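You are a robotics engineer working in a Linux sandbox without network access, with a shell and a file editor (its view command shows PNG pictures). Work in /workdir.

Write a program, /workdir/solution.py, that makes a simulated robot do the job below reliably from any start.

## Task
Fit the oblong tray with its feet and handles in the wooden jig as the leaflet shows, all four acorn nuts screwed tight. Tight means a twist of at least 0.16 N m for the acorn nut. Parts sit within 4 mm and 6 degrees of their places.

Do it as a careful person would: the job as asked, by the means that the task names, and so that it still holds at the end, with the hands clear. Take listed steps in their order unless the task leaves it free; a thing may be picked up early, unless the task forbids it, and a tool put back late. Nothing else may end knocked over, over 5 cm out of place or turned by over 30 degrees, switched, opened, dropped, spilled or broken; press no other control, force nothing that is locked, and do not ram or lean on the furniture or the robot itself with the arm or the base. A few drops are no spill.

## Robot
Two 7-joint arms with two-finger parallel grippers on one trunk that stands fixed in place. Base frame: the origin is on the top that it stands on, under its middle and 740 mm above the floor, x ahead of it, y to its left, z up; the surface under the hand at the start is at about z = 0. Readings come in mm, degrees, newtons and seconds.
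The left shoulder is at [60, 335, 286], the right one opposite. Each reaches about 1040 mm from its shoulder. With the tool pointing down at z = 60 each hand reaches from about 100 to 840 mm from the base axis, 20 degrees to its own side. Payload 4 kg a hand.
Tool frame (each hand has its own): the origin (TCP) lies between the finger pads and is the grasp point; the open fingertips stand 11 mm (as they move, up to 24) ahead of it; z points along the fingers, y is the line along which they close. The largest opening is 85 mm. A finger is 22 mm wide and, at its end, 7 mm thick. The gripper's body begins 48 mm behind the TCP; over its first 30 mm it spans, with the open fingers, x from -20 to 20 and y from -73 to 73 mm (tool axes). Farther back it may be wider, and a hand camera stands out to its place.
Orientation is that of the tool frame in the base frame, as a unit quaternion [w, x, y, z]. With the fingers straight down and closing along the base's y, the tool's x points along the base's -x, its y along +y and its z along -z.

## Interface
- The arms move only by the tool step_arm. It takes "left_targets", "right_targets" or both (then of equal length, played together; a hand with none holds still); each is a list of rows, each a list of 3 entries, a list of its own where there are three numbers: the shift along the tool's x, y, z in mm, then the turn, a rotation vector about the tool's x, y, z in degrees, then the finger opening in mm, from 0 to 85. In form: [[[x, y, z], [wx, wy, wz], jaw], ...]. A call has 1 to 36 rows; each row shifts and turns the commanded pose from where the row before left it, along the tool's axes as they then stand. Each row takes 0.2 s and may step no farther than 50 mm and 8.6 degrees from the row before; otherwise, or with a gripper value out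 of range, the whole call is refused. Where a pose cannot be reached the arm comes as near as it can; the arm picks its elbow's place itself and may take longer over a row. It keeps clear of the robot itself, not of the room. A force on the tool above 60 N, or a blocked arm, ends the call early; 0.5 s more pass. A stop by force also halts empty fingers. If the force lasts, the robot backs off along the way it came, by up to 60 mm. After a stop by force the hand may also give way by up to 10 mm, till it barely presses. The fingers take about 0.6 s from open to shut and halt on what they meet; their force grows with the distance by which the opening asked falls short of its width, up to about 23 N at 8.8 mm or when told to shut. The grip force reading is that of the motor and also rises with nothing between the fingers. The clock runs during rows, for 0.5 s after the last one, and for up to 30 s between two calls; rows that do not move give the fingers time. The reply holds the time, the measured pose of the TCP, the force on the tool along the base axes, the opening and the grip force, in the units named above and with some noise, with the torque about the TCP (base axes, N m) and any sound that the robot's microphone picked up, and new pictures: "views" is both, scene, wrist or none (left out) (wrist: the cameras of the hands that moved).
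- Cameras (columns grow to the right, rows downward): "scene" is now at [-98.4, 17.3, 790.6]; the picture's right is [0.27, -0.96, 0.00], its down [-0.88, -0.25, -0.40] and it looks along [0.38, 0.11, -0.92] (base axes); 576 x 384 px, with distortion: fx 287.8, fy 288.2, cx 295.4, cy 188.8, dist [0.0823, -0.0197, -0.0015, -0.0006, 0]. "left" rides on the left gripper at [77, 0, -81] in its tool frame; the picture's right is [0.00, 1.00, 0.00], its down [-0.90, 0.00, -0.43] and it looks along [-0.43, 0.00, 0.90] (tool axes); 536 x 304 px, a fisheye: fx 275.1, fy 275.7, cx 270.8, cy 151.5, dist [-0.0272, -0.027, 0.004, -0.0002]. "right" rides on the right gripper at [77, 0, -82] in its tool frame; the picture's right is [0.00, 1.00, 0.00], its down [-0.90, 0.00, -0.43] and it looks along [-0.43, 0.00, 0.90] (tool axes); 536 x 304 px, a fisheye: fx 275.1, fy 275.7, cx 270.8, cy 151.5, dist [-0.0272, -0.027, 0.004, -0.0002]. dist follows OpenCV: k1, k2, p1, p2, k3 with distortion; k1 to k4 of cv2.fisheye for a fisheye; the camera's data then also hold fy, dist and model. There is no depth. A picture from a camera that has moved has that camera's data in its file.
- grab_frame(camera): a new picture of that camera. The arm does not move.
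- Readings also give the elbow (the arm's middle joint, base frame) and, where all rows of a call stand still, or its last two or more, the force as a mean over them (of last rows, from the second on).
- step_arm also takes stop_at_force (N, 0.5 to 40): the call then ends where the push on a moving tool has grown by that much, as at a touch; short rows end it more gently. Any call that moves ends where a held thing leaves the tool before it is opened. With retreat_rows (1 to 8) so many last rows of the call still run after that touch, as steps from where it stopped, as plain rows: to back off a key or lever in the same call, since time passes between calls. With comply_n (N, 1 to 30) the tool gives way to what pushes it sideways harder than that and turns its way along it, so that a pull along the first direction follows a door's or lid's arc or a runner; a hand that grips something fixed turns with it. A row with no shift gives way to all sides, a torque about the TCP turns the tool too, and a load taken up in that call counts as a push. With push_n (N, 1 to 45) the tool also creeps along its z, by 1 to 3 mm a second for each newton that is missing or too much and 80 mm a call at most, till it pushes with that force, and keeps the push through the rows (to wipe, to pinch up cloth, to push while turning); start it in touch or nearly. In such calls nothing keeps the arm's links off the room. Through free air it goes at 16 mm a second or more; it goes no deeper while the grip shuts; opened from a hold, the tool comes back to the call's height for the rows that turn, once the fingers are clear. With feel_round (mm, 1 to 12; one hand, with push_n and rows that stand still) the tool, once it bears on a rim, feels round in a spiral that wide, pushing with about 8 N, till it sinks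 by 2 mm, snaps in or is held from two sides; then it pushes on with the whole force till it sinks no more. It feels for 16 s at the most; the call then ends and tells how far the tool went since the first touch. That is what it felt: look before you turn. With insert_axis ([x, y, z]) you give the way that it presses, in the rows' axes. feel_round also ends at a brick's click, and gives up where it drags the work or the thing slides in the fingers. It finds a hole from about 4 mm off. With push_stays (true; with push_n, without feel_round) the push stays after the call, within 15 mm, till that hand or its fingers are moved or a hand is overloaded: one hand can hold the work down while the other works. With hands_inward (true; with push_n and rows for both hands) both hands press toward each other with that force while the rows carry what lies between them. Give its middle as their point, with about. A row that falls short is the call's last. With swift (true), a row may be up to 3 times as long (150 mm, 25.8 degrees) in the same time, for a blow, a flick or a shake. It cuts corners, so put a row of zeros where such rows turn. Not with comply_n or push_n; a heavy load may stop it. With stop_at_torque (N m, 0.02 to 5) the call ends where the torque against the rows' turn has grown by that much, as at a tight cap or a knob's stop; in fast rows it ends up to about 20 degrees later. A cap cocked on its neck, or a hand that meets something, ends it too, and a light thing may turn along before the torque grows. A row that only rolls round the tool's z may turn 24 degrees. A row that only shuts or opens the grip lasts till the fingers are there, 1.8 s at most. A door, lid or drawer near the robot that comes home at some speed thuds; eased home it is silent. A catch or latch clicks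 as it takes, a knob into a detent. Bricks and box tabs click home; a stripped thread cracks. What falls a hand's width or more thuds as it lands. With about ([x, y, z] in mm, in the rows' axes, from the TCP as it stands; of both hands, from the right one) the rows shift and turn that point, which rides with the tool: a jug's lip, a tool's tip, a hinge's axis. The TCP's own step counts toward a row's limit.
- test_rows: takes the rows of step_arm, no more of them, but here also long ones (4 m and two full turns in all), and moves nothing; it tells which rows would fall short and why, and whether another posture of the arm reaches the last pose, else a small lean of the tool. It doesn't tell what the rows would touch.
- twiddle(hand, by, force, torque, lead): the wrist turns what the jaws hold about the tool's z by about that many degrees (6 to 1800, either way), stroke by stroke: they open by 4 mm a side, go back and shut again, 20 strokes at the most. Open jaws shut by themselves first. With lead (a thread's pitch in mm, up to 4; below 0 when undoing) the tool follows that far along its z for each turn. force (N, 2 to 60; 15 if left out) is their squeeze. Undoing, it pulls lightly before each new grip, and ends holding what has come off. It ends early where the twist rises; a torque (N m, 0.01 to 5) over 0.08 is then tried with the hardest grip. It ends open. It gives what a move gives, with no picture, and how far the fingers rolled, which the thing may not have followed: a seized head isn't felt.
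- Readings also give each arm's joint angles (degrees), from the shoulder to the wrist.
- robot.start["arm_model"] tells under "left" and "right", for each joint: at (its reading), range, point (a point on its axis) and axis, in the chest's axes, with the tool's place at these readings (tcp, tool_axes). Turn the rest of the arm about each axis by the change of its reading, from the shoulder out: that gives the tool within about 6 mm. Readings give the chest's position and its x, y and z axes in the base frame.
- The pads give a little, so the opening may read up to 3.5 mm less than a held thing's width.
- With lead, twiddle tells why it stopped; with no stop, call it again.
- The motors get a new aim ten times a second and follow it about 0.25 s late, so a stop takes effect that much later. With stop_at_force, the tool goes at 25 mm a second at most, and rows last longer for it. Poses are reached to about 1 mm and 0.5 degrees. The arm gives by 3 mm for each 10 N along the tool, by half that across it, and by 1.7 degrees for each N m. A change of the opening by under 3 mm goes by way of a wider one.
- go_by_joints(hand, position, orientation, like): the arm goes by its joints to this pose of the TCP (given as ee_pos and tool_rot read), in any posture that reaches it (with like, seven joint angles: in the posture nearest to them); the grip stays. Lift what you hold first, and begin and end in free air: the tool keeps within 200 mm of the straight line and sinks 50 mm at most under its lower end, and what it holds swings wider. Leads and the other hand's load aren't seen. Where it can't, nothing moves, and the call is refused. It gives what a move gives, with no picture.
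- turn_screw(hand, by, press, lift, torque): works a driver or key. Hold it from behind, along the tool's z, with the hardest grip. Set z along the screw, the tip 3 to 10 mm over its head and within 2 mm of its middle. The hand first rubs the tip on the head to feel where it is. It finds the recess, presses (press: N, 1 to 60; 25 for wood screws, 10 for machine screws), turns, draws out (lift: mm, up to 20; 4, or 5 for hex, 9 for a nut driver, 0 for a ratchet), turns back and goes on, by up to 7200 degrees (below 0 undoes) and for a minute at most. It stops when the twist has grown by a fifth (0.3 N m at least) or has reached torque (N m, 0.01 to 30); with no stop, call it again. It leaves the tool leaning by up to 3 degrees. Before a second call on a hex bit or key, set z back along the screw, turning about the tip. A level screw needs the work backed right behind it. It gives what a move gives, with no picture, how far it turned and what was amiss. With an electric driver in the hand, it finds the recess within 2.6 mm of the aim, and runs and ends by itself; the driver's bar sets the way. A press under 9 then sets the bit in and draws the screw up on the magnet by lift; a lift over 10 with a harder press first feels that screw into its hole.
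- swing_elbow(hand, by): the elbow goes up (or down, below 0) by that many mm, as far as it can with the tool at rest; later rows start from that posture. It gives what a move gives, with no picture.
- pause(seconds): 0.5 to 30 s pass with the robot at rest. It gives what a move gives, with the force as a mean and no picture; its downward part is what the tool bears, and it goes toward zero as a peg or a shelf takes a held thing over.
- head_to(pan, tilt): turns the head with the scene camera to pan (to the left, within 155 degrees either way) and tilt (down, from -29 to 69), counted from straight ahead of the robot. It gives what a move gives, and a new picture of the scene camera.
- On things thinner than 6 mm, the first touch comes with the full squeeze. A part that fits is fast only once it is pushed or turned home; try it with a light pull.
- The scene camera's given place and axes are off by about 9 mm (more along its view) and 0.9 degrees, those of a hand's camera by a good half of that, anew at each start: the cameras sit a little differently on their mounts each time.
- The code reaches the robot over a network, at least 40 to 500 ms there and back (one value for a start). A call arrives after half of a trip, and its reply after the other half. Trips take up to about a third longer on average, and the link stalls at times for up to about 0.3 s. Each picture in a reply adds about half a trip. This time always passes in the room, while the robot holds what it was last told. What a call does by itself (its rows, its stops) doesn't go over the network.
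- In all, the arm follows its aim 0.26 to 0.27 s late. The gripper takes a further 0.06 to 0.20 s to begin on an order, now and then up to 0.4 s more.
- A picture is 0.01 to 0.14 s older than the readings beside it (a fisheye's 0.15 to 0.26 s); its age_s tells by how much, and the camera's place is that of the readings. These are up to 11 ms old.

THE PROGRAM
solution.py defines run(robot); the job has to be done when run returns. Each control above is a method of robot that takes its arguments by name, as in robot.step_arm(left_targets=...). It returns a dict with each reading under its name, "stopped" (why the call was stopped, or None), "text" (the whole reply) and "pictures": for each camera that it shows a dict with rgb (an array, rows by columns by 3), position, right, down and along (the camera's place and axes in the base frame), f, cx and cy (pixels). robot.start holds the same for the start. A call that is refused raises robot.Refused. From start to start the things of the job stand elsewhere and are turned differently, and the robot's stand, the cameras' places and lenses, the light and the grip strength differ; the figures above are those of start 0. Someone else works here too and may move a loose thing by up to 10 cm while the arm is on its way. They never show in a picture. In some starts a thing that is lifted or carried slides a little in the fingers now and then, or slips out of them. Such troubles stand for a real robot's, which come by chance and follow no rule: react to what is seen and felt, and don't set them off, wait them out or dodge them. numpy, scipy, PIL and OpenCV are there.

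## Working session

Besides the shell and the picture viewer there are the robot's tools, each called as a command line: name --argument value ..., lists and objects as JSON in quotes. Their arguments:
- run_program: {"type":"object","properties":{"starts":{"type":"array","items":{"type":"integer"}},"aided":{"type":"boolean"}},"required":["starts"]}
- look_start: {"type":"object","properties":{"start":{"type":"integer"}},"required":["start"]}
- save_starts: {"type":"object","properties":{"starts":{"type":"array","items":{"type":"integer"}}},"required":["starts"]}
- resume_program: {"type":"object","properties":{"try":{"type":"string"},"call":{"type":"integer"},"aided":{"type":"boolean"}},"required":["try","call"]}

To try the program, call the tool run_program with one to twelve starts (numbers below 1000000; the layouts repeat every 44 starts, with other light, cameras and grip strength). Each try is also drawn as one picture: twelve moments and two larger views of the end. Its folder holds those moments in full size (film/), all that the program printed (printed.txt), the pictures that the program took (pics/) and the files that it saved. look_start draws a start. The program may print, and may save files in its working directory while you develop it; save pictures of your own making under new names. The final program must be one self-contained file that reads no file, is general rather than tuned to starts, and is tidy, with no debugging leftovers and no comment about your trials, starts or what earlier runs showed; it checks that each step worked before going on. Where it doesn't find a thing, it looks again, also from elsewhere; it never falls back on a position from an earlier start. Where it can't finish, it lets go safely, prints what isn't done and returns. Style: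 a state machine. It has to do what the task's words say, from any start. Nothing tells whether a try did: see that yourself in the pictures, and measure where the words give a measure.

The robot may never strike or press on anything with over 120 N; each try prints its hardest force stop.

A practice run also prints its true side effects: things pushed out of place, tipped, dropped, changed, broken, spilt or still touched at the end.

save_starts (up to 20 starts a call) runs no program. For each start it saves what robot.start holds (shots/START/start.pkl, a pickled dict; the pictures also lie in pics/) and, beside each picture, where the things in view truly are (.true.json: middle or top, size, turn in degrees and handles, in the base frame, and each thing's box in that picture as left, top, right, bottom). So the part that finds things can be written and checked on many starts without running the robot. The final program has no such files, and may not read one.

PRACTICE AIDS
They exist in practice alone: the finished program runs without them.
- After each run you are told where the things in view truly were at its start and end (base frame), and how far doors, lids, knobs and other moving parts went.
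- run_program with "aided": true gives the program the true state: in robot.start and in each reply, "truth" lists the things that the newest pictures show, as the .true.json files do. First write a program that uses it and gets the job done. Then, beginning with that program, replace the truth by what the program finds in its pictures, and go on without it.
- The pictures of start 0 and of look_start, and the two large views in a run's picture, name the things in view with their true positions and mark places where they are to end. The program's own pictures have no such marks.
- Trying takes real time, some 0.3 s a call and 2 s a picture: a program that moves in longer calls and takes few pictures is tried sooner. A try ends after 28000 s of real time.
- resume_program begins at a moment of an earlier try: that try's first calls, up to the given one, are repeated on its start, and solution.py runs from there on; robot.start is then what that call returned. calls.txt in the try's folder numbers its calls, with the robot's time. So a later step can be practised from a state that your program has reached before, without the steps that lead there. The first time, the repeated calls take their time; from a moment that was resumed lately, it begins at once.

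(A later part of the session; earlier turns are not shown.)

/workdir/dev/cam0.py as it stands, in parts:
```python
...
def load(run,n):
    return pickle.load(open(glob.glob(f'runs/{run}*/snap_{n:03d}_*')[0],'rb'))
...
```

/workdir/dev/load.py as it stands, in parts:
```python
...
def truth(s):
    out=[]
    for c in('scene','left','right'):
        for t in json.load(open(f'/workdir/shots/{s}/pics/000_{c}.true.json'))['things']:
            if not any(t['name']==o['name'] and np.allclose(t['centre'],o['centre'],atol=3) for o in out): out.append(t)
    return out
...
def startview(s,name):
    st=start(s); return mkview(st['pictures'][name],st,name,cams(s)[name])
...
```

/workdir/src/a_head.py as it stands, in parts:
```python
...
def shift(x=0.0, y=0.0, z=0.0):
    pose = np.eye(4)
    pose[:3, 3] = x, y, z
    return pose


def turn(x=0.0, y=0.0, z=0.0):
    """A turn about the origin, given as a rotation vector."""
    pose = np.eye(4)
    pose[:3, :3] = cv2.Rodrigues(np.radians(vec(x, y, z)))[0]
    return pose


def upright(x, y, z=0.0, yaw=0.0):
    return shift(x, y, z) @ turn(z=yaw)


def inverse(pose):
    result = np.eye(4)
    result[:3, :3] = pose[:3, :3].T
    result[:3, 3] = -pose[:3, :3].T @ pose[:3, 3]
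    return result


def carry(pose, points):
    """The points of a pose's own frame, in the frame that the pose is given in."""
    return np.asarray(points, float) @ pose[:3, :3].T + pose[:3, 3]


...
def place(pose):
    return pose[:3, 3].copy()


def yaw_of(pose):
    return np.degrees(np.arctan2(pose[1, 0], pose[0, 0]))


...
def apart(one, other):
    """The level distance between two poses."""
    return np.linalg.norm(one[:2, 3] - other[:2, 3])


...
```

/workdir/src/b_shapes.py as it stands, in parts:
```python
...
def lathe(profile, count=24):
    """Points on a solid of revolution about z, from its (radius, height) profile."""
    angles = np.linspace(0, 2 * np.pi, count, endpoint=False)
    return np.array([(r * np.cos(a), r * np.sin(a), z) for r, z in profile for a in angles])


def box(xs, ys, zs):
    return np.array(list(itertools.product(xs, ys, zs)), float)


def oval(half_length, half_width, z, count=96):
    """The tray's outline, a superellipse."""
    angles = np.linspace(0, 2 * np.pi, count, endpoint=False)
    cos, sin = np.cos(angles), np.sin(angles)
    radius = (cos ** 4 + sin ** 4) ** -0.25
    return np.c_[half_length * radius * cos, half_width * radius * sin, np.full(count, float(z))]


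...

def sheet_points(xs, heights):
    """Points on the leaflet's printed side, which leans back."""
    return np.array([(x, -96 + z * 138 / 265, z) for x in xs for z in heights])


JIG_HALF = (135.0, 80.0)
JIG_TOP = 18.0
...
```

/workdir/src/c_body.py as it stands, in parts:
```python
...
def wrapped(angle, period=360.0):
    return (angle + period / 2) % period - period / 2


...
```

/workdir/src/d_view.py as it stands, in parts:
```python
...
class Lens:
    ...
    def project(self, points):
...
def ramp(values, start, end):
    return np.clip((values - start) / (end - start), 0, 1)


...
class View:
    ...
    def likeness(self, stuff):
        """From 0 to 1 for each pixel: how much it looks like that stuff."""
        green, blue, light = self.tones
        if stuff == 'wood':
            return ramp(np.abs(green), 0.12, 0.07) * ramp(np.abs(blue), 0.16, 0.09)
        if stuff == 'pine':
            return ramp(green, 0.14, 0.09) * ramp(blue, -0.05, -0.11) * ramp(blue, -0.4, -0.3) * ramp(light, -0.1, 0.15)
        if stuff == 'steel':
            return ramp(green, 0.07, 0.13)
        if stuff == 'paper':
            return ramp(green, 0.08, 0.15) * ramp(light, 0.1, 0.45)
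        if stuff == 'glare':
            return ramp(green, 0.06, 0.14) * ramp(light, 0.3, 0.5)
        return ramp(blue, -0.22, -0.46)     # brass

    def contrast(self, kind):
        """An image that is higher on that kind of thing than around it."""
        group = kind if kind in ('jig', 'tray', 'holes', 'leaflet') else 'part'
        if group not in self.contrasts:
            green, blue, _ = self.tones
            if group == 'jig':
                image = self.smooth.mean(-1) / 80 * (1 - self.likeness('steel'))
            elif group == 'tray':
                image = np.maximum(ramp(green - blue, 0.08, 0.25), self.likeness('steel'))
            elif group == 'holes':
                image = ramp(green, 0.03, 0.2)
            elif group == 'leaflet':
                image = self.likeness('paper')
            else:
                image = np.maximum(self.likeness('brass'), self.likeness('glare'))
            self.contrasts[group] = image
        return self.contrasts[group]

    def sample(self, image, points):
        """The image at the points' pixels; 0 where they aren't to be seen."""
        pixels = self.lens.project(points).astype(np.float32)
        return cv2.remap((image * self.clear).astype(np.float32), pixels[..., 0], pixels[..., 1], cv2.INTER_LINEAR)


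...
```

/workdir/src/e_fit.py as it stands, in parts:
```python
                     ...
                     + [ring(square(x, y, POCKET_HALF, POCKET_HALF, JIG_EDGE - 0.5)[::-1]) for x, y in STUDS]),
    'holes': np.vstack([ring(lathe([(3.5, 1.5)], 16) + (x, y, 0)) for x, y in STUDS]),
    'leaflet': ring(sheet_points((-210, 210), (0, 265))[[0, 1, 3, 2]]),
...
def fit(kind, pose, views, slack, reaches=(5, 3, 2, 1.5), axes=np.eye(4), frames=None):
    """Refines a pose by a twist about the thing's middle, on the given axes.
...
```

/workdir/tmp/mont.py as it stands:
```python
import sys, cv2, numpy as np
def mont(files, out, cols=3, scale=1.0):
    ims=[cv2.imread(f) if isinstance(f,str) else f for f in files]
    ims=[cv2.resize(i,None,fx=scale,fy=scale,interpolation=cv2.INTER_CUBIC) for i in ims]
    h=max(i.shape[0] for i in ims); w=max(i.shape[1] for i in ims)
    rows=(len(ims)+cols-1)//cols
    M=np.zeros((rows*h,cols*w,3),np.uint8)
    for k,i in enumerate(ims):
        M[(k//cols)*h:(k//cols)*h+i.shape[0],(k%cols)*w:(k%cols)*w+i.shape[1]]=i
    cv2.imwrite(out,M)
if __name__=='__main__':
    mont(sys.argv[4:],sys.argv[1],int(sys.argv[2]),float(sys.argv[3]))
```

View /workdir/tmp/m.png

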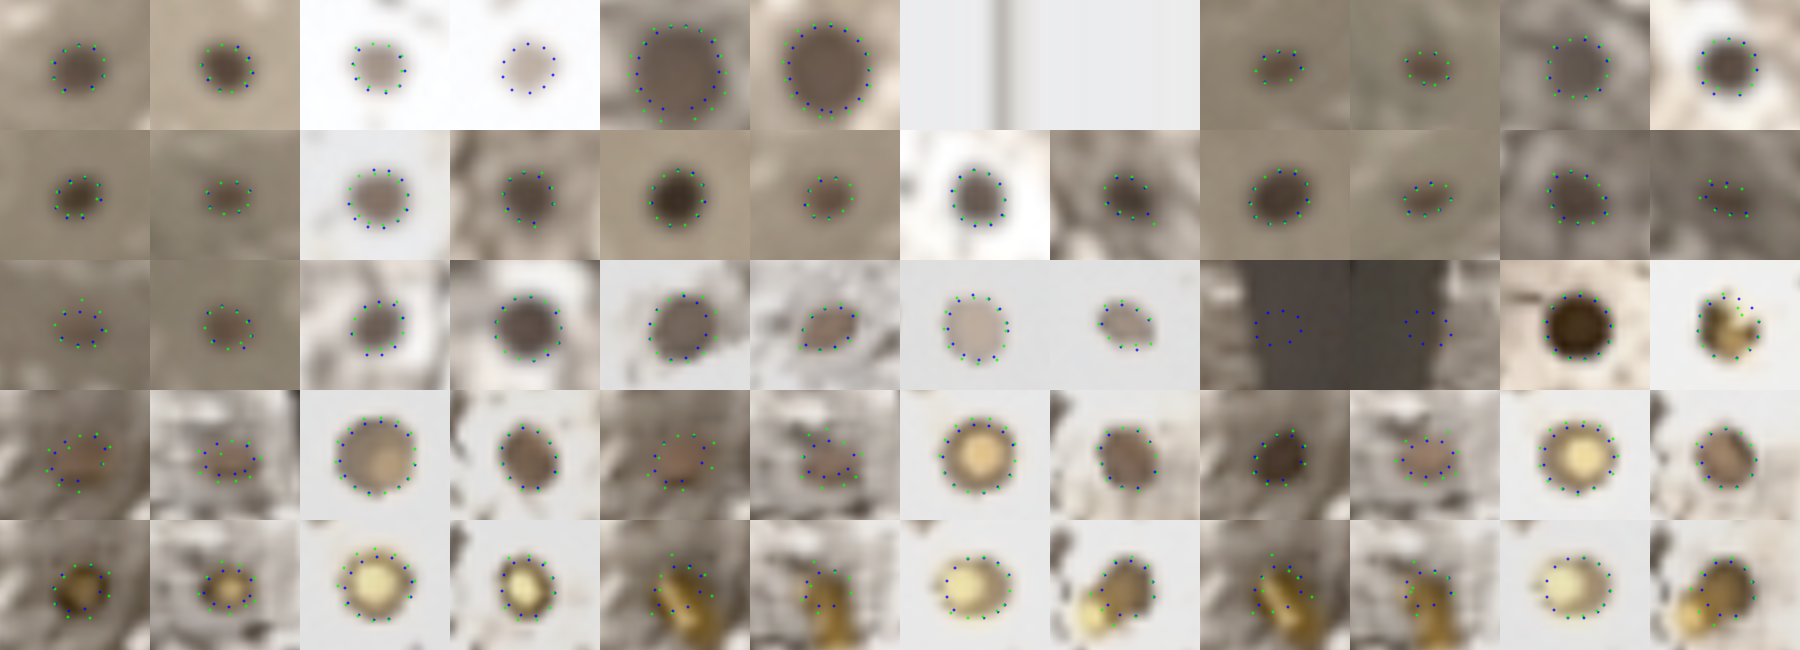

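```bash
cd /workdir && python - <<'EOF'
s=open('src/e_fit.py').read()
s=s.replace("lathe([(3.5, 1.5)], 16)","lathe([(3.7, 1.5)], 16)")
open('src/e_fit.py','w').write(s)
s=open('src/d_view.py').read()
s=s.replace("green, blue, _ = self.tones\n            if group","green, blue, light = self.tones\n            if group").replace("image = ramp(green, 0.03, 0.2)\n","image = ramp(green, 0.03, 0.2) + 0.6 * light\n")
open('src/d_view.py','w').write(s)
EOF
cat > src/f_find.py <<'EOF'


# ---------------------------------------------------------------- finding the large things

CELL = 8.0
FLOOR_PLAN = np.stack(np.meshgrid(np.arange(-400, 1400, CELL), np.arange(-1000, 1000, CELL), indexing='ij'), -1)
BORDER = 36     # cells
FLAT = vec(20, 20, 0, 0, 0, 6)      # the slack of a thing that rests on a level surface


def frame_points(half_x, half_y, z, count=9):
    steps = np.linspace(-1, 1, count)
    return np.vstack([box(half_x * steps, (-half_y, half_y), (z,)), box((-half_x, half_x), half_y * steps[1:-1], (z,))])


# What each thing looks like: kinds of stuff, and the points where each shows.
LOOKS = {
    'jig': [('pine', frame_points(125, 70, JIG_TOP)), ('pine', frame_points(70, 35, JIG_TOP, 5)),
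            ('wood', frame_points(152, 97, JIG_TOP))],
    'tray': [('steel', oval(136, 86, 20, 32)), ('steel', oval(90, 50, 20, 16)), ('wood', oval(168, 118, 20, 32))],
    'leaflet': [('paper', sheet_points(np.linspace(-170, 170, 7), (70, 130, 190, 250))),
                ('paper', np.vstack([sheet_points(np.linspace(-196, 196, 9), (12,)), sheet_points((-196, 196), (70, 130))])),
                ('wood', box(np.linspace(-196, 196, 9), (-112,), (0,))),
                ('wood', np.vstack([sheet_points((-228, 228), (12, 70)), box((-240, 240), (-90, -50), (0,))]))],
}


def floor_plan(view, image, z):
    return view.sample(image, np.dstack([FLOOR_PLAN, np.full(FLOOR_PLAN.shape[:2], z)]))


def cells_near(centre, radius):
    return np.linalg.norm(FLOOR_PLAN - centre[:2], axis=-1) < radius


def plan_value(plan, points):
    cells = np.round((np.asarray(points)[..., :2] - FLOOR_PLAN[0, 0]) / CELL)
    cells = np.clip(cells, 0, vec(*plan.shape) - 1).astype(int)
    return plan[cells[..., 0], cells[..., 1]]


def find_table(view):
    """For each cell of the floor plan, how far it lies inside the edge of the table that the robot stands on."""
    wood = (floor_plan(view, view.likeness('wood'), 0) > 0.5).astype(np.uint8)
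    _, patches = cv2.connectedComponents(cv2.morphologyEx(wood, cv2.MORPH_OPEN, np.ones((4, 4), np.uint8)))
    ours = np.isin(patches, patches[cells_near(vec(300, 0), 560)]) & (patches > 0)
    top = np.zeros_like(wood)
    cv2.fillConvexPoly(top, cv2.convexHull(np.argwhere(ours)[:, ::-1].astype(np.int32)), 1)
    top[[0, -1]] = top[:, [0, -1]] = 0
    return cv2.distanceTransform(top, cv2.DIST_L2, 5) * CELL


def search(view, kind, allowed):
    """Where, among the allowed cells, the view looks most like that thing standing on the table; None if nowhere."""
    plans = {(stuff, z): np.pad(floor_plan(view, view.likeness(stuff) - 0.4, z), BORDER) + 0.4
             for stuff, z in {(stuff, z) for stuff, points in LOOKS[kind] for z in points[:, 2]}}
    (top, left), (bottom, right) = np.argwhere(allowed).min(0), np.argwhere(allowed).max(0) + 1
    best, pose = 0.15, None
    for yaw in range(0, 360 if kind == 'leaflet' else 180, 5):
        scores = allowed[top:bottom, left:right].astype(np.float32)
        for stuff, points in LOOKS[kind]:
            cells = np.round(carry(turn(z=yaw), points)[:, :2] / CELL).astype(int) + BORDER
            scores *= sum(plans[stuff, z][top + i:bottom + i, left + j:right + j]
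                          for (i, j), z in zip(cells, points[:, 2])) / len(points)
        scores = cv2.blur(scores, (3, 3))
        row, column = np.unravel_index(np.argmax(scores), scores.shape)
        if scores[row, column] > best:
            best, pose = scores[row, column], upright(*FLOOR_PLAN[top + row, left + column], 0, yaw)
    if pose is None:
        return None
    return fit(kind, pose, [view], FLAT, (14, 8, 5, 3, 2, 1.5) if view.lens.fisheye else (6, 4, 3, 2, 1.5))


def find_wall(view, jig, leaflet):
    """The table's edge behind the leaflet, where the wall stands: a pose whose y points into the wall."""
    yaw = yaw_of(jig) + 90 * round(wrapped(yaw_of(leaflet) - yaw_of(jig)) / 90)
    along = upright(*place(leaflet), yaw)
    depths = np.arange(40, 400, 4.0)
    points = carry(along, np.stack(np.meshgrid(np.arange(-800, 800, 8.0), depths, [0.0]), -1)[:, :, 0])
    wood = view.sample(view.likeness('wood'), points)
    other = view.sample(1 - view.likeness('wood'), points)
    return along @ shift(y=depths[2:-2][np.argmax(np.sum(wood[:-4] * other[4:], 1))])


def behind_leaflet(leaflet, eye, points):
    """Whether the leaflet hides the points from the eye."""
    sheet = inverse(leaflet @ SHEET)
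    eye, points = carry(sheet, eye), carry(sheet, points)
    share = eye[1] / (eye[1] - points[..., 1] + 1e-9)
    crossing = eye + (points - eye) * share[..., None]
    return ((share > 0) & (share < 1.02) & np.all(np.abs(crossing[..., [0, 2]]) < SHEET_HALF + 12, -1)
            | (np.abs(points[..., 0]) < SHEET_HALF[0] + 12) & (points[..., 1] > 0) & (points[..., 2] > -SHEET_HALF[1]))
EOF
python - <<'EOF'
s=open('/workdir/src/b_shapes.py').read()
a=s.index("def sheet_points"); b=s.index("JIG_HALF = ")
s=s[:a]+'''SHEET = shift(0, -27, 132.5) @ turn(x=-27.5)    # the middle of the leaflet's printed side, which leans back
SHEET_HALF = vec(210, 149.4)


def sheet_points(xs, heights):
    return carry(SHEET, box(xs, (0,), (vec(*heights) / SHEET[2, 3] - 1) * SHEET_HALF[1]))


'''+s[b:]
open('/workdir/src/b_shapes.py','w').write(s)
EOF
cat > tmp/t5.py <<'EOF'
exec(open('dev/load.py').read())
ims=[]; out={}
for s in range(30):
    v=startview(s,'scene'); t0=time.time(); T=truth(s)
    top=find_table(v)
    J=search(v,'jig',(top>70)&cells_near(vec(450,0),550)); jig=J.pose
    Lf=search(v,'leaflet',(top>40)&cells_near(place(jig),600)&~cells_near(place(jig),170)); lf=Lf.pose
    hid=behind_leaflet(lf,place(v.lens.pose),np.dstack([FLOOR_PLAN,0*top]))
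    Tr=search(v,'tray',(top>70)&cells_near(place(jig),700)&~hid); tray=Tr.pose
    wall=find_wall(v,jig,lf)
    def err(P,name,per):
        t=[t for t in T if name in t['name']]
        return np.r_[place(P)[:2]-t[0]['centre'][:2],wrapped(yaw_of(P)-t[0]['yaw'],per)].round() if t else None
    print(s,'jig',place(jig)[:2].round(),round(yaw_of(jig),1),f'{J.match:.2f} {J.seen:.2f}','tray',err(tray,'oblong',180),f'{Tr.match:.2f} {Tr.seen:.2f}','leaf',err(lf,'leaflet',360),f'{Lf.match:.2f} {Lf.seen:.2f}','wall',place(wall)[:2].round(),round(yaw_of(wall)),round(apart(wall,lf)),round(carry(inverse(wall),place(jig))[1]),f'{time.time()-t0:.1f}s')
    out[s]=dict(jig=jig,wall=wall,top=top,leaflet=lf,tray=tray)
    im=cv2.remap(v.picture['rgb'][...,::-1],*np.moveaxis(v.lens.project(np.dstack([FLOOR_PLAN,0*top])).astype(np.float32),-1,0),cv2.INTER_LINEAR)
    im[(top>0)&(top<10)]=(0,255,0); im[np.abs(carry(inverse(wall),np.dstack([FLOOR_PLAN,0*top]))[...,1])<4]=(0,0,255); ims.append(im[::-1,::-1])
pickle.dump(out,open('dev/layouts.pkl','wb')); mont(ims,'tmp/m.png',6,1.25)
EOF
python tmp/t5.py
```

```text
0 jig [380.  50.] 89.9 0.98 1.00 tray [-2. -0. -1.] 0.93 0.81 leaf [3. 0. 1.] 1.00 0.60 wall [816. 136.] -90 96 -436 0.3s
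1 jig [589.  43.] 1.2 0.92 1.00 tray [-16.  33.   4.] 0.70 0.74 leaf [ 2. 14.  1.] 0.63 0.76 wall [ 632. -398.] -179 104 -442 0.3s
2 jig [381.  55.] 88.1 0.99 1.00 tray [11.  4. -2.] 1.00 0.47 leaf [-1. -2. -3.] 0.80 0.89 wall [803.  54.] -92 108 -422 0.2s
3 jig [347.  52.] 89.4 0.99 1.00 tray [19.  1.  0.] 0.80 0.71 leaf [20. -2. -1.] 0.77 0.89 wall [783.  92.] -91 88 -435 0.2s
4 jig [537. -16.] -179.6 0.93 0.96 tray [-18.  16.  -1.] 0.83 0.93 leaf [-32.  11.   3.] 0.38 0.96 wall [ 509. -451.] -180 112 -436 0.3s
5 jig [551. -38.] 178.4 0.92 1.00 tray [ 11. -13.  -2.] 0.85 0.88 leaf [-12. -13.  -1.] 0.74 0.65 wall [ 620. -484.] 178 144 -444 0.3s
6 jig [369. 203.] 89.0 1.00 1.00 tray [-8.  1. -1.] 0.90 0.74 leaf [-9. -4. -0.] 0.95 0.73 wall [800. 294.] -91 108 -429 0.3s
7 jig [608.  21.] 0.8 0.97 1.00 tray [12.  6. -1.] 0.91 0.67 leaf [-34.  -4.   2.] 0.29 0.67 wall [ 528. -416.] -179 108 -437 0.4s
8 jig [625.  11.] 179.6 0.88 0.88 tray [ 39. -13.  -1.] 0.87 0.84 leaf [-27. -13.   2.] 0.20 0.65 wall [ 521. -428.] 180 116 -440 0.4s
9 jig [386. -19.] 89.6 0.98 1.00 tray [  6. -23.   0.] 0.95 0.71 leaf [  8. -21.   1.] 0.99 0.87 wall [815. -49.] -90 152 -429 0.3s
10 jig [472.  29.] 179.8 0.97 1.00 tray [15. -2. -1.] 0.65 0.98 leaf [17.  5. -1.] 0.62 0.73 wall [396. 478.] 0 120 -449 0.3s
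11 jig [543. -21.] -0.4 0.95 1.00 tray [-11.   6.   1.] 0.83 1.00 leaf [-12.  11.   0.] 0.66 0.68 wall [ 552. -452.] 180 92 -431 0.2s
12 jig [327.  -6.] 89.8 0.97 1.00 tray [-3. -9. -0.] 0.96 0.82 leaf [-6. -5.  0.] 0.77 0.88 wall [752. -57.] -90 104 -425 0.2s
13 jig [594.   7.] -0.0 0.97 0.93 tray [ -9. -19.   0.] 0.81 0.72 leaf [-21. -20.   2.] 0.33 0.81 wall [ 687. -434.] 180 164 -441 0.2s
14 jig [334.  26.] 88.7 0.87 1.00 tray [13. 30. -3.] 0.75 0.91 leaf [ 7. 24. -2.] 0.57 0.77 wall [780. -42.] -91 160 -447 0.5s
15 jig [469. -27.] 179.7 0.99 1.00 tray [31.  2. -1.] 0.84 0.98 leaf [19. -7.  3.] 0.44 0.85 wall [ 494. -467.] 180 100 -440 0.6s
16 jig [372. 109.] 89.3 0.99 1.00 tray [-6.  8. -2.] 0.97 0.62 leaf [-6.  5. -0.] 0.73 0.84 wall [803. 187.] -91 196 -430 0.5s
17 jig [291. -51.] 88.6 0.99 1.00 tray [17. -5. -1.] 1.00 1.00 leaf [15. -9. -2.] 0.93 0.83 wall [727. -24.] -91 128 -436 0.4s
18 jig [344. 157.] 89.8 0.97 1.00 tray [18.  9.  1.] 0.86 0.66 leaf [21.  3. -1.] 0.82 0.50 wall [793.  35.] -90 140 -450 0.4s
19 jig [383.  48.] 90.3 0.98 1.00 tray [-3. -1.  0.] 0.90 0.65 leaf [6. 1. 1.] 0.80 0.79 wall [822. 111.] -90 124 -439 0.4s
20 jig [530. -34.] 178.8 0.97 1.00 tray [-30. -13.   2.] 0.56 0.77 leaf [-40.  -4.   1.] 0.38 0.93 wall [ 437. -467.] 179 116 -434 0.4s
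21 jig [552. -23.] -179.6 0.98 0.98 tray [14. 11.  1.] 0.78 0.86 leaf [ 10. -10.   1.] 0.61 0.83 wall [ 609. -461.] -180 160 -438 0.3s
22 jig [287.  70.] 90.5 0.99 1.00 tray [ 4. 20. -1.] 0.79 0.59 leaf [11. 22.  0.] 0.80 0.87 wall [732.  62.] -90 132 -445 0.4s
23 jig [550. -48.] -0.6 0.96 1.00 tray [  1. -24.   1.] 0.91 1.00 leaf [-34. -24.   2.] 0.26 0.82 wall [ 606. -489.] 179 112 -440 0.3s
24 jig [361.  60.] 89.8 0.96 1.00 tray [-21.   7.  -1.] 0.83 0.80 leaf [-23.  13.  -1.] 0.68 0.77 wall [782.  82.] -90 100 -421 0.3s
25 jig [594.  12.] -1.4 0.92 1.00 tray [  3. -16.  -4.] 0.95 1.00 leaf [-74. -20.   1.] 0.29 0.72 wall [ 552. -425.] 179 116 -438 0.5s
26 jig [395.  63.] 89.8 0.82 1.00 tray [17. 18.  1.] 0.73 0.73 leaf [23. 10. -0.] 0.56 0.88 wall [840.  49.] -90 112 -444 0.5s
27 jig [317. 149.] 90.7 0.99 1.00 tray [-19.  -4.   0.] 0.97 0.69 leaf [-15.   4.   1.] 0.76 0.75 wall [744. 170.] -89 104 -427 0.3s
28 jig [369. -10.] 90.2 0.98 1.00 tray [-13. -11.   0.] 0.98 0.92 leaf [-9. -9.  1.] 1.00 0.62 wall [803.  37.] -90 112 -434 0.3s
29 jig [619.  22.] -0.1 0.84 1.00 tray [33.  5.  0.] 0.83 1.00 leaf [14. -2.  0.] 0.80 0.48 wall [ 739. -432.] 180 208 -454 0.3s
```

View /workdir/tmp/m.png

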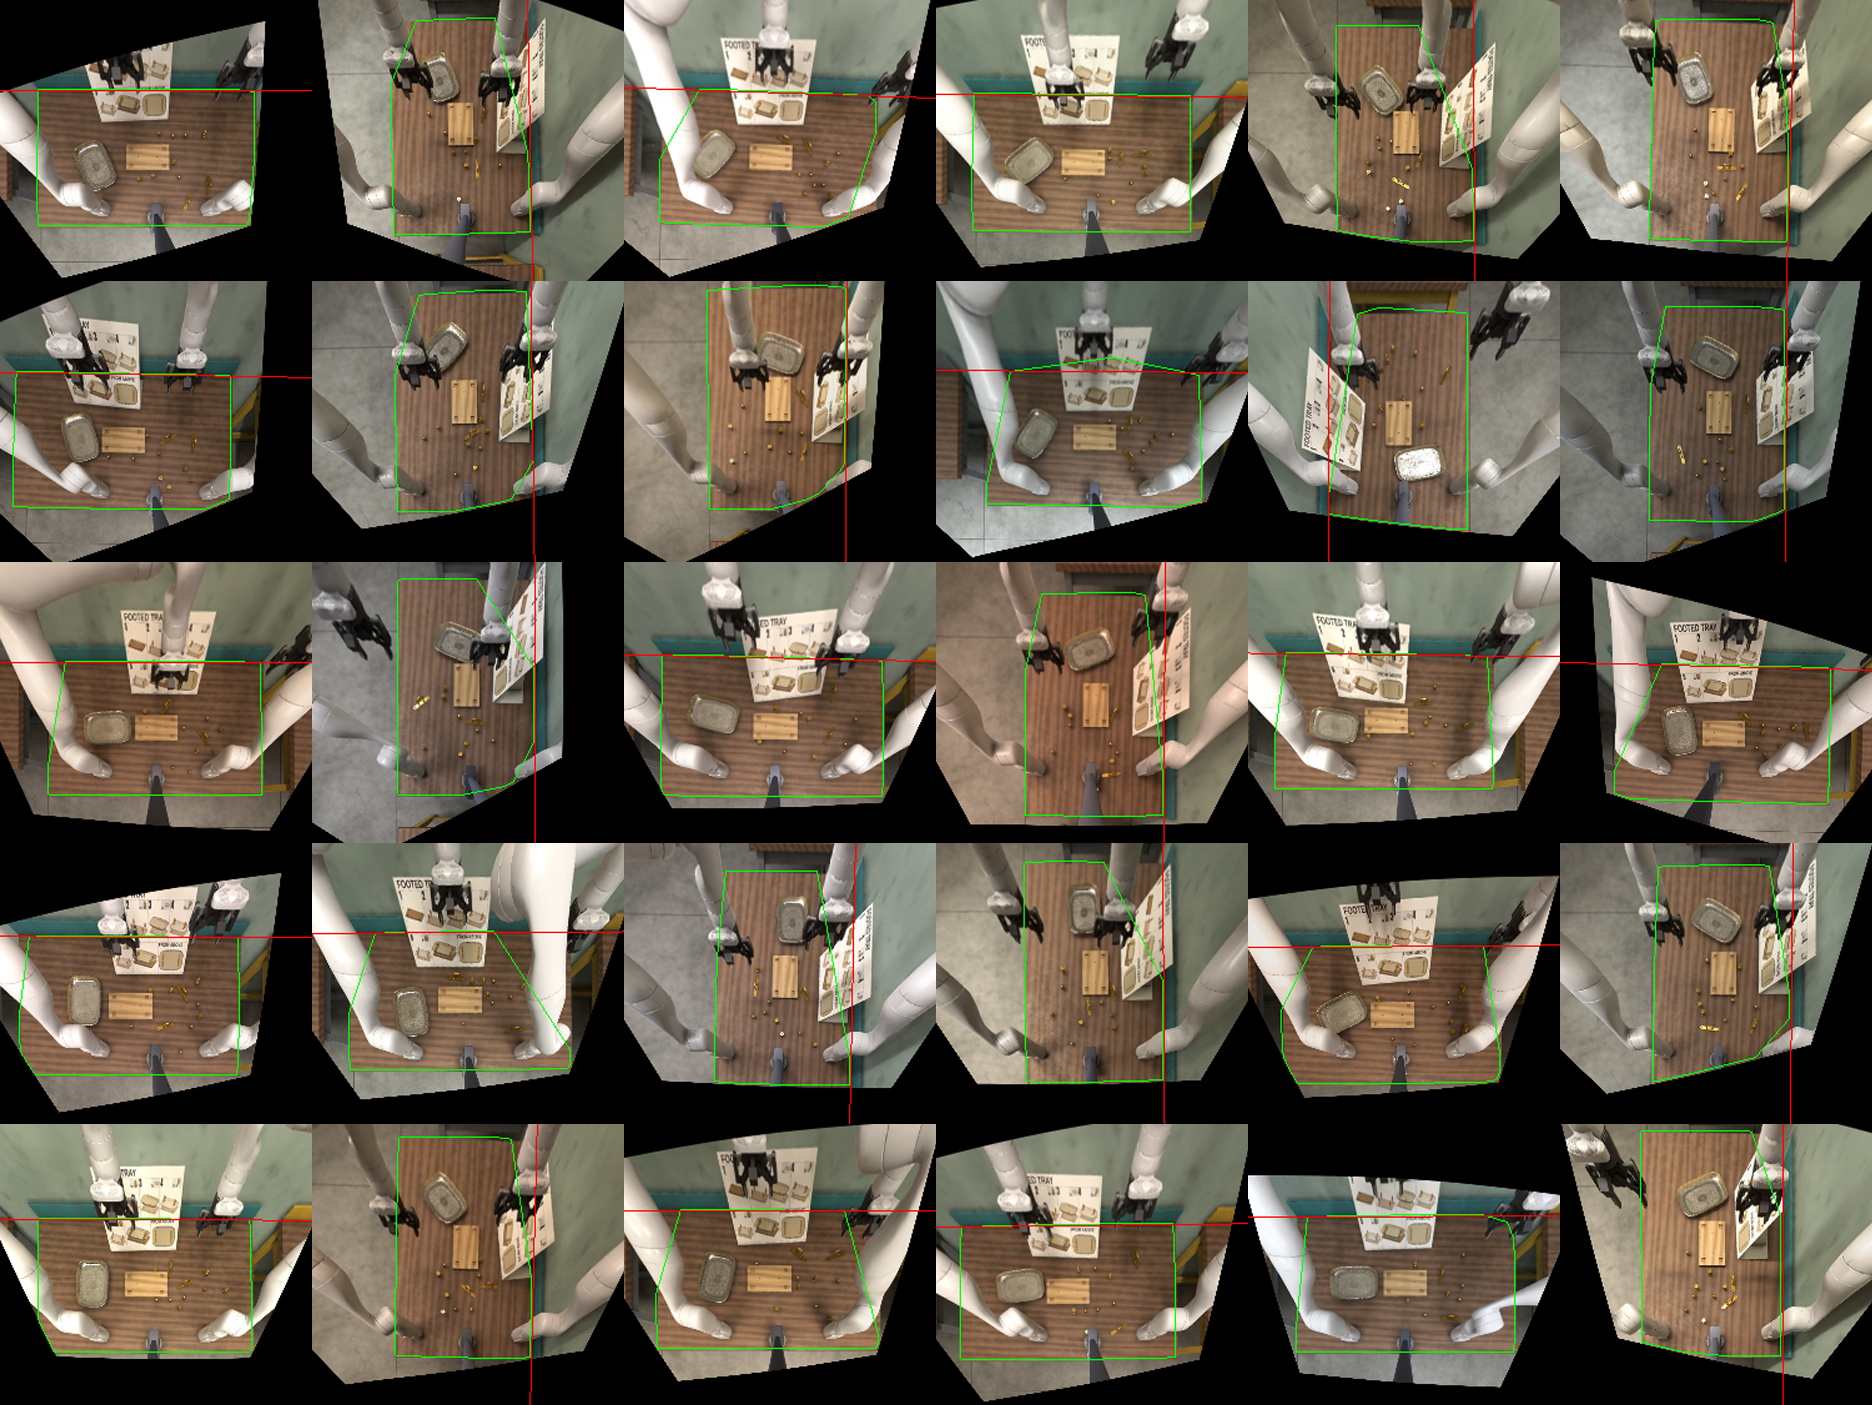

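```bash
cd /workdir; ls; ls src dev tmp; wc -l src/*.py; cat src/a_head.py src/b_shapes.py src/c_body.py
```

```text
dev
pics
runs
shots
solution.py
src
start0
tmp
dev:
cam0.py
e1.py
e10.py
e11.py
e12.py
e13.py
e14.py
e15.py
e16.py
e17.py
e18.py
e19.py
e2.py
e20.py
e21.py
e3.py
e4.py
e5.py
e6.py
e7.py
e8.py
e9.py
layouts.pkl
lib0.py
lib1.py
load.py

src:
a_head.py
b_shapes.py
c_body.py
d_view.py
e_fit.py
f_find.py

tmp:
ba.py
ba2.py
ba3.py
hand.py
lay.py
leaf.py
m.png
m2.png
m3.png
mont.py
r1.py
r2.py
r3.py
r4.py
shape.py
show.py
t1.py
t10.py
t11.py
t12.py
t13.py
t14.py
t15.py
t16.py
t2.py
t3.py
t4.py
t5.py
t6.py
t7.py
t8.py
t9.py
tr1.py
wall.py
   88 src/a_head.py
   67 src/b_shapes.py
   87 src/c_body.py
  150 src/d_view.py
  166 src/e_fit.py
   92 src/f_find.py
  650 total
"""Fits the footed tray together in its jig: four feet, the tray, two handles, four acorn nuts.

Lengths are in mm and angles in degrees.  A pose is a 4 x 4 matrix in the base frame.
"""
import itertools
from dataclasses import dataclass, field
from functools import cached_property, lru_cache

import cv2
import numpy as np
from scipy.ndimage import map_coordinates
from scipy.optimize import least_squares
from scipy.spatial.transform import Rotation


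# ---------------------------------------------------------------- poses

def vec(*values):
    return np.array(values, float)


def shift(x=0.0, y=0.0, z=0.0):
    pose = np.eye(4)
    pose[:3, 3] = x, y, z
    return pose


def turn(x=0.0, y=0.0, z=0.0):
    """A turn about the origin, given as a rotation vector."""
    pose = np.eye(4)
    pose[:3, :3] = cv2.Rodrigues(np.radians(vec(x, y, z)))[0]
    return pose


def upright(x, y, z=0.0, yaw=0.0):
    return shift(x, y, z) @ turn(z=yaw)


def inverse(pose):
    result = np.eye(4)
    result[:3, :3] = pose[:3, :3].T
    result[:3, 3] = -pose[:3, :3].T @ pose[:3, 3]
    return result


def carry(pose, points):
    """The points of a pose's own frame, in the frame that the pose is given in."""
    return np.asarray(points, float) @ pose[:3, :3].T + pose[:3, 3]


def nudged(pose, twist):
    """The pose, shifted by twist[:3] and turned about its own origin by twist[3:], on the outer axes."""
    result = turn(*twist[3:]) @ pose
    result[:3, 3] = pose[:3, 3] + twist[:3]
    return result


def twist_between(start, end):
    """The twist that nudges one pose into the other."""
    rotation = Rotation.from_matrix(end[:3, :3] @ start[:3, :3].T)
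    return np.r_[end[:3, 3] - start[:3, 3], rotation.as_rotvec(degrees=True)]


def gap(one, other):
    """How far apart two poses are: distance and angle."""
    twist = twist_between(one, other)
    return np.linalg.norm(twist[:3]), np.linalg.norm(twist[3:])


def place(pose):
    return pose[:3, 3].copy()


def yaw_of(pose):
    return np.degrees(np.arctan2(pose[1, 0], pose[0, 0]))


def tilt_of(pose):
    return np.degrees(np.arccos(np.clip(pose[2, 2], -1, 1)))


def apart(one, other):
    """The level distance between two poses."""
    return np.linalg.norm(one[:2, 3] - other[:2, 3])


def unit(vectors):
    return vectors / (np.linalg.norm(vectors, axis=-1, keepdims=True) + 1e-12)


# ---------------------------------------------------------------- the things of the job

def lathe(profile, count=24):
    """Points on a solid of revolution about z, from its (radius, height) profile."""
    angles = np.linspace(0, 2 * np.pi, count, endpoint=False)
    return np.array([(r * np.cos(a), r * np.sin(a), z) for r, z in profile for a in angles])


def box(xs, ys, zs):
    return np.array(list(itertools.product(xs, ys, zs)), float)


def oval(half_length, half_width, z, count=96):
    """The tray's outline, a superellipse."""
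    angles = np.linspace(0, 2 * np.pi, count, endpoint=False)
    cos, sin = np.cos(angles), np.sin(angles)
    radius = (cos ** 4 + sin ** 4) ** -0.25
    return np.c_[half_length * radius * cos, half_width * radius * sin, np.full(count, float(z))]


def rod(start, end, radius):
    ball = lathe([(radius * np.cos(a), radius * np.sin(a)) for a in np.radians([-70, -35, 0, 35, 70])], 10)
    return np.vstack([ball + start, ball + end])


SHEET = shift(0, -27, 132.5) @ turn(x=-27.5)    # the middle of the leaflet's printed side, which leans back
SHEET_HALF = vec(210, 149.4)


def sheet_points(xs, heights):
    return carry(SHEET, box(xs, (0,), (vec(*heights) / SHEET[2, 3] - 1) * SHEET_HALF[1]))


JIG_HALF = (135.0, 80.0)
JIG_TOP = 18.0
JIG_EDGE = 16.4     # where the bevelled edges show
POCKET_HALF = 12.0
POCKET_FLOOR = 11.0
STUD_X, STUD_Y = 102.0, 52.0
STUDS = [(i * STUD_X, j * STUD_Y) for i in (1, -1) for j in (1, -1)]

# Each shape is a list of convex pieces, with the origin in the middle of its underside.
SHAPES = {
    'foot': [box((-10.9, 10.9), (-10.9, 10.9), (0, 7.3)),
             lathe([(8, 7), (11.2, 10.5), (11.4, 19), (9.6, 22.5), (6.5, 24.5)]),
             lathe([(6.5, 25), (11.1, 29), (11.1, 31)]),
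             lathe([(2.55, 31), (2.55, 46), (1.7, 47)], 12)],
    'nut': [lathe([(10.2, 0), (11.6, 4), (11.9, 14), (10.35, 19), (7.2, 24), (0.8, 29)])],
    'handle': [np.vstack([lathe([(10, 0), (10, 3)]) + (0, side * STUD_Y, 0) for side in (1, -1)]),
               lathe([(5.8, -10), (5.8, 10)])[:, [0, 2, 1]] + (0, 0, 44.5)]
              + [rod((0, side * y0, z0), (0, side * y1, z1), radius)
                 for side in (1, -1)
                 for y0, z0, y1, z1, radius in ((17, 3, 17, 5, 5), (17, 5, 21, 32, 3), (21, 32, 17, 42, 3.5),
                                                (17, 42, 10, 44.5, 4))],
    'tray': [np.vstack([oval(150, 100, 23.3), oval(136, 87, 0)])],
    'holes': [box((-STUD_X, STUD_X), (-STUD_Y, STUD_Y), (1.5,))],
    'leaflet': [np.vstack([sheet_points((-210, 210), (0, 265)), box((-210, 210), (96,), (0,))])],
    'jig': [box((-JIG_HALF[0], JIG_HALF[0]), (-JIG_HALF[1], JIG_HALF[1]), (0, JIG_TOP))],
}


@lru_cache(maxsize=None)
def middle(kind):
    points = np.vstack(SHAPES[kind])
    return (points.min(0) + points.max(0)) / 2


# ---------------------------------------------------------------- the robot's body

SIDES = ('left', 'right')
OUTWARD = {'left': 1, 'right': -1}
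SHOULDER = {side: vec(60, 330 * OUTWARD[side], 286) for side in SIDES}
UPPER_ARM, FOREARM, HAND = 420.8, 314.3, 309.6
SPAN = (256.0, 725.0)                       # from the shoulder to the wrist
JOINT_LOW = vec(-170, -120, -1, 2, -165, 14, -168)
JOINT_HIGH = vec(170, 120, 1, 144, 165, 115, 168)
DOWN = np.diag([-1.0, 1.0, -1.0, 1.0])      # the tool, pointing down and closing along y
OPEN = 85.0


def wrapped(angle, period=360.0):
    return (angle + period / 2) % period - period / 2


def wrist_of(tools):
    return tools[..., :3, 3] - HAND * tools[..., :3, 2]


def posture(side, tools):
    """Joint angles and elbow's place for tool poses, with the elbow at its highest."""
    reach = wrist_of(tools) - SHOULDER[side]
    bearing = np.arctan2(reach[..., 1], reach[..., 0])
    bend = np.arccos(np.clip((np.sum(reach ** 2, -1) - UPPER_ARM ** 2 - FOREARM ** 2) / (2 * UPPER_ARM * FOREARM), -1, 1))
    lean = (np.arctan2(np.hypot(reach[..., 0], reach[..., 1]), reach[..., 2])
            - np.arctan2(FOREARM * np.sin(bend), UPPER_ARM + FOREARM * np.cos(bend)))
    forearm = Rotation.from_euler('ZY', np.stack([bearing, lean + bend], -1)).as_matrix()
    wrist = np.swapaxes(forearm, -1, -2) @ tools[..., :3, :3]
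    sign = OUTWARD[side]
    joints = np.stack([-sign * bearing, lean, 0 * lean, bend,
                       sign * np.arctan2(wrist[..., 1, 2], wrist[..., 0, 2]),
                       np.arccos(np.clip(wrist[..., 2, 2], -1, 1)),
                       np.pi + sign * np.arctan2(wrist[..., 2, 1], -wrist[..., 2, 0])], -1)
    upper = np.stack([np.sin(lean) * np.cos(bearing), np.sin(lean) * np.sin(bearing), np.cos(lean)], -1)
    return wrapped(np.degrees(joints)), SHOULDER[side] + UPPER_ARM * upper


def finger_blocks(jaw):
    """Both fingers as blocks in the tool frame; the tips move forward as they close."""
    half = jaw / 2
    joint = np.sqrt(57.5 ** 2 - (half - 5.7) ** 2) - 77.5
    finger = [((-11, 11), (half, half + 7), (joint + 25, joint + 44.5)),
              ((-11, 11), (half, half + 12), (joint + 5, joint + 25)),
              ((-14, 14), (half, half + 31), (joint - 17, joint + 5)),
              ((-18, 18), (half + 8, max(half + 31, 60)), (-80, joint - 15))]
    return [box(xs, sign * vec(*ys), zs) for xs, ys, zs in finger for sign in (1, -1)]


def balls_in(points):
    """Balls (x, y, z, radius) that fill the bounding box of the points."""
    low, high = points.min(0), points.max(0)
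    radius = max(np.min(high - low) / 2, 3.0)
    rows = [np.linspace(a + radius, b - radius, int(np.ceil((b - a) / (2 * radius) - 0.1))) if b - a > 2.2 * radius
            else [(a + b) / 2] for a, b in zip(low, high)]
    return np.array([(*centre, 1.12 * radius) for centre in itertools.product(*rows)])


def balls_along(start, end, radius, count):
    steps = np.linspace(0, 1, count)[:, None]
    centres = np.asarray(start)[..., None, :] * (1 - steps) + np.asarray(end)[..., None, :] * steps
    return np.concatenate([centres, np.full(centres.shape[:-1] + (1,), float(radius))], -1)


def carry_balls(poses, balls):
    centres = balls[:, :3] @ np.swapaxes(poses[..., :3, :3], -1, -2) + poses[..., None, :3, 3]
    return np.concatenate([centres, np.broadcast_to(balls[:, 3:], centres.shape[:-1] + (1,))], -1)


@lru_cache(maxsize=None)
def hand_balls(jaw):
    blocks = finger_blocks(jaw) + [box((-20, 20), (-42, 42), (-105, -48)), box((-54, -20), (-18, 18), (-120, -84)),
                                   box((64, 99), (-18, 18), (-116, -82)), box((30, 83), (-45, 45), (-175, -135))]
    return np.vstack([balls_in(block) for block in blocks] + [balls_along((0, 0, -125), (0, 0, -HAND), 46, 6)])


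def link_balls(side, elbow, wrist):
    return np.concatenate([balls_along(SHOULDER[side], elbow, 64, 9), balls_along(elbow, wrist, 48, 8)], -2)


TRUNK = np.vstack([balls_along((-30, 0, 115), (-95, 0, 600), 28, 14), balls_along((-55, 0, 100), (48, 0, 100), 34, 4),
                   balls_along((0, 0, 20), (0, 0, 50), 56, 2)]
                  + [balls_along(SHOULDER[side] * (1, 1, 0), SHOULDER[side], 54, 8) for side in SIDES]
                  + [np.r_[SHOULDER[side], 82] for side in SIDES])
```

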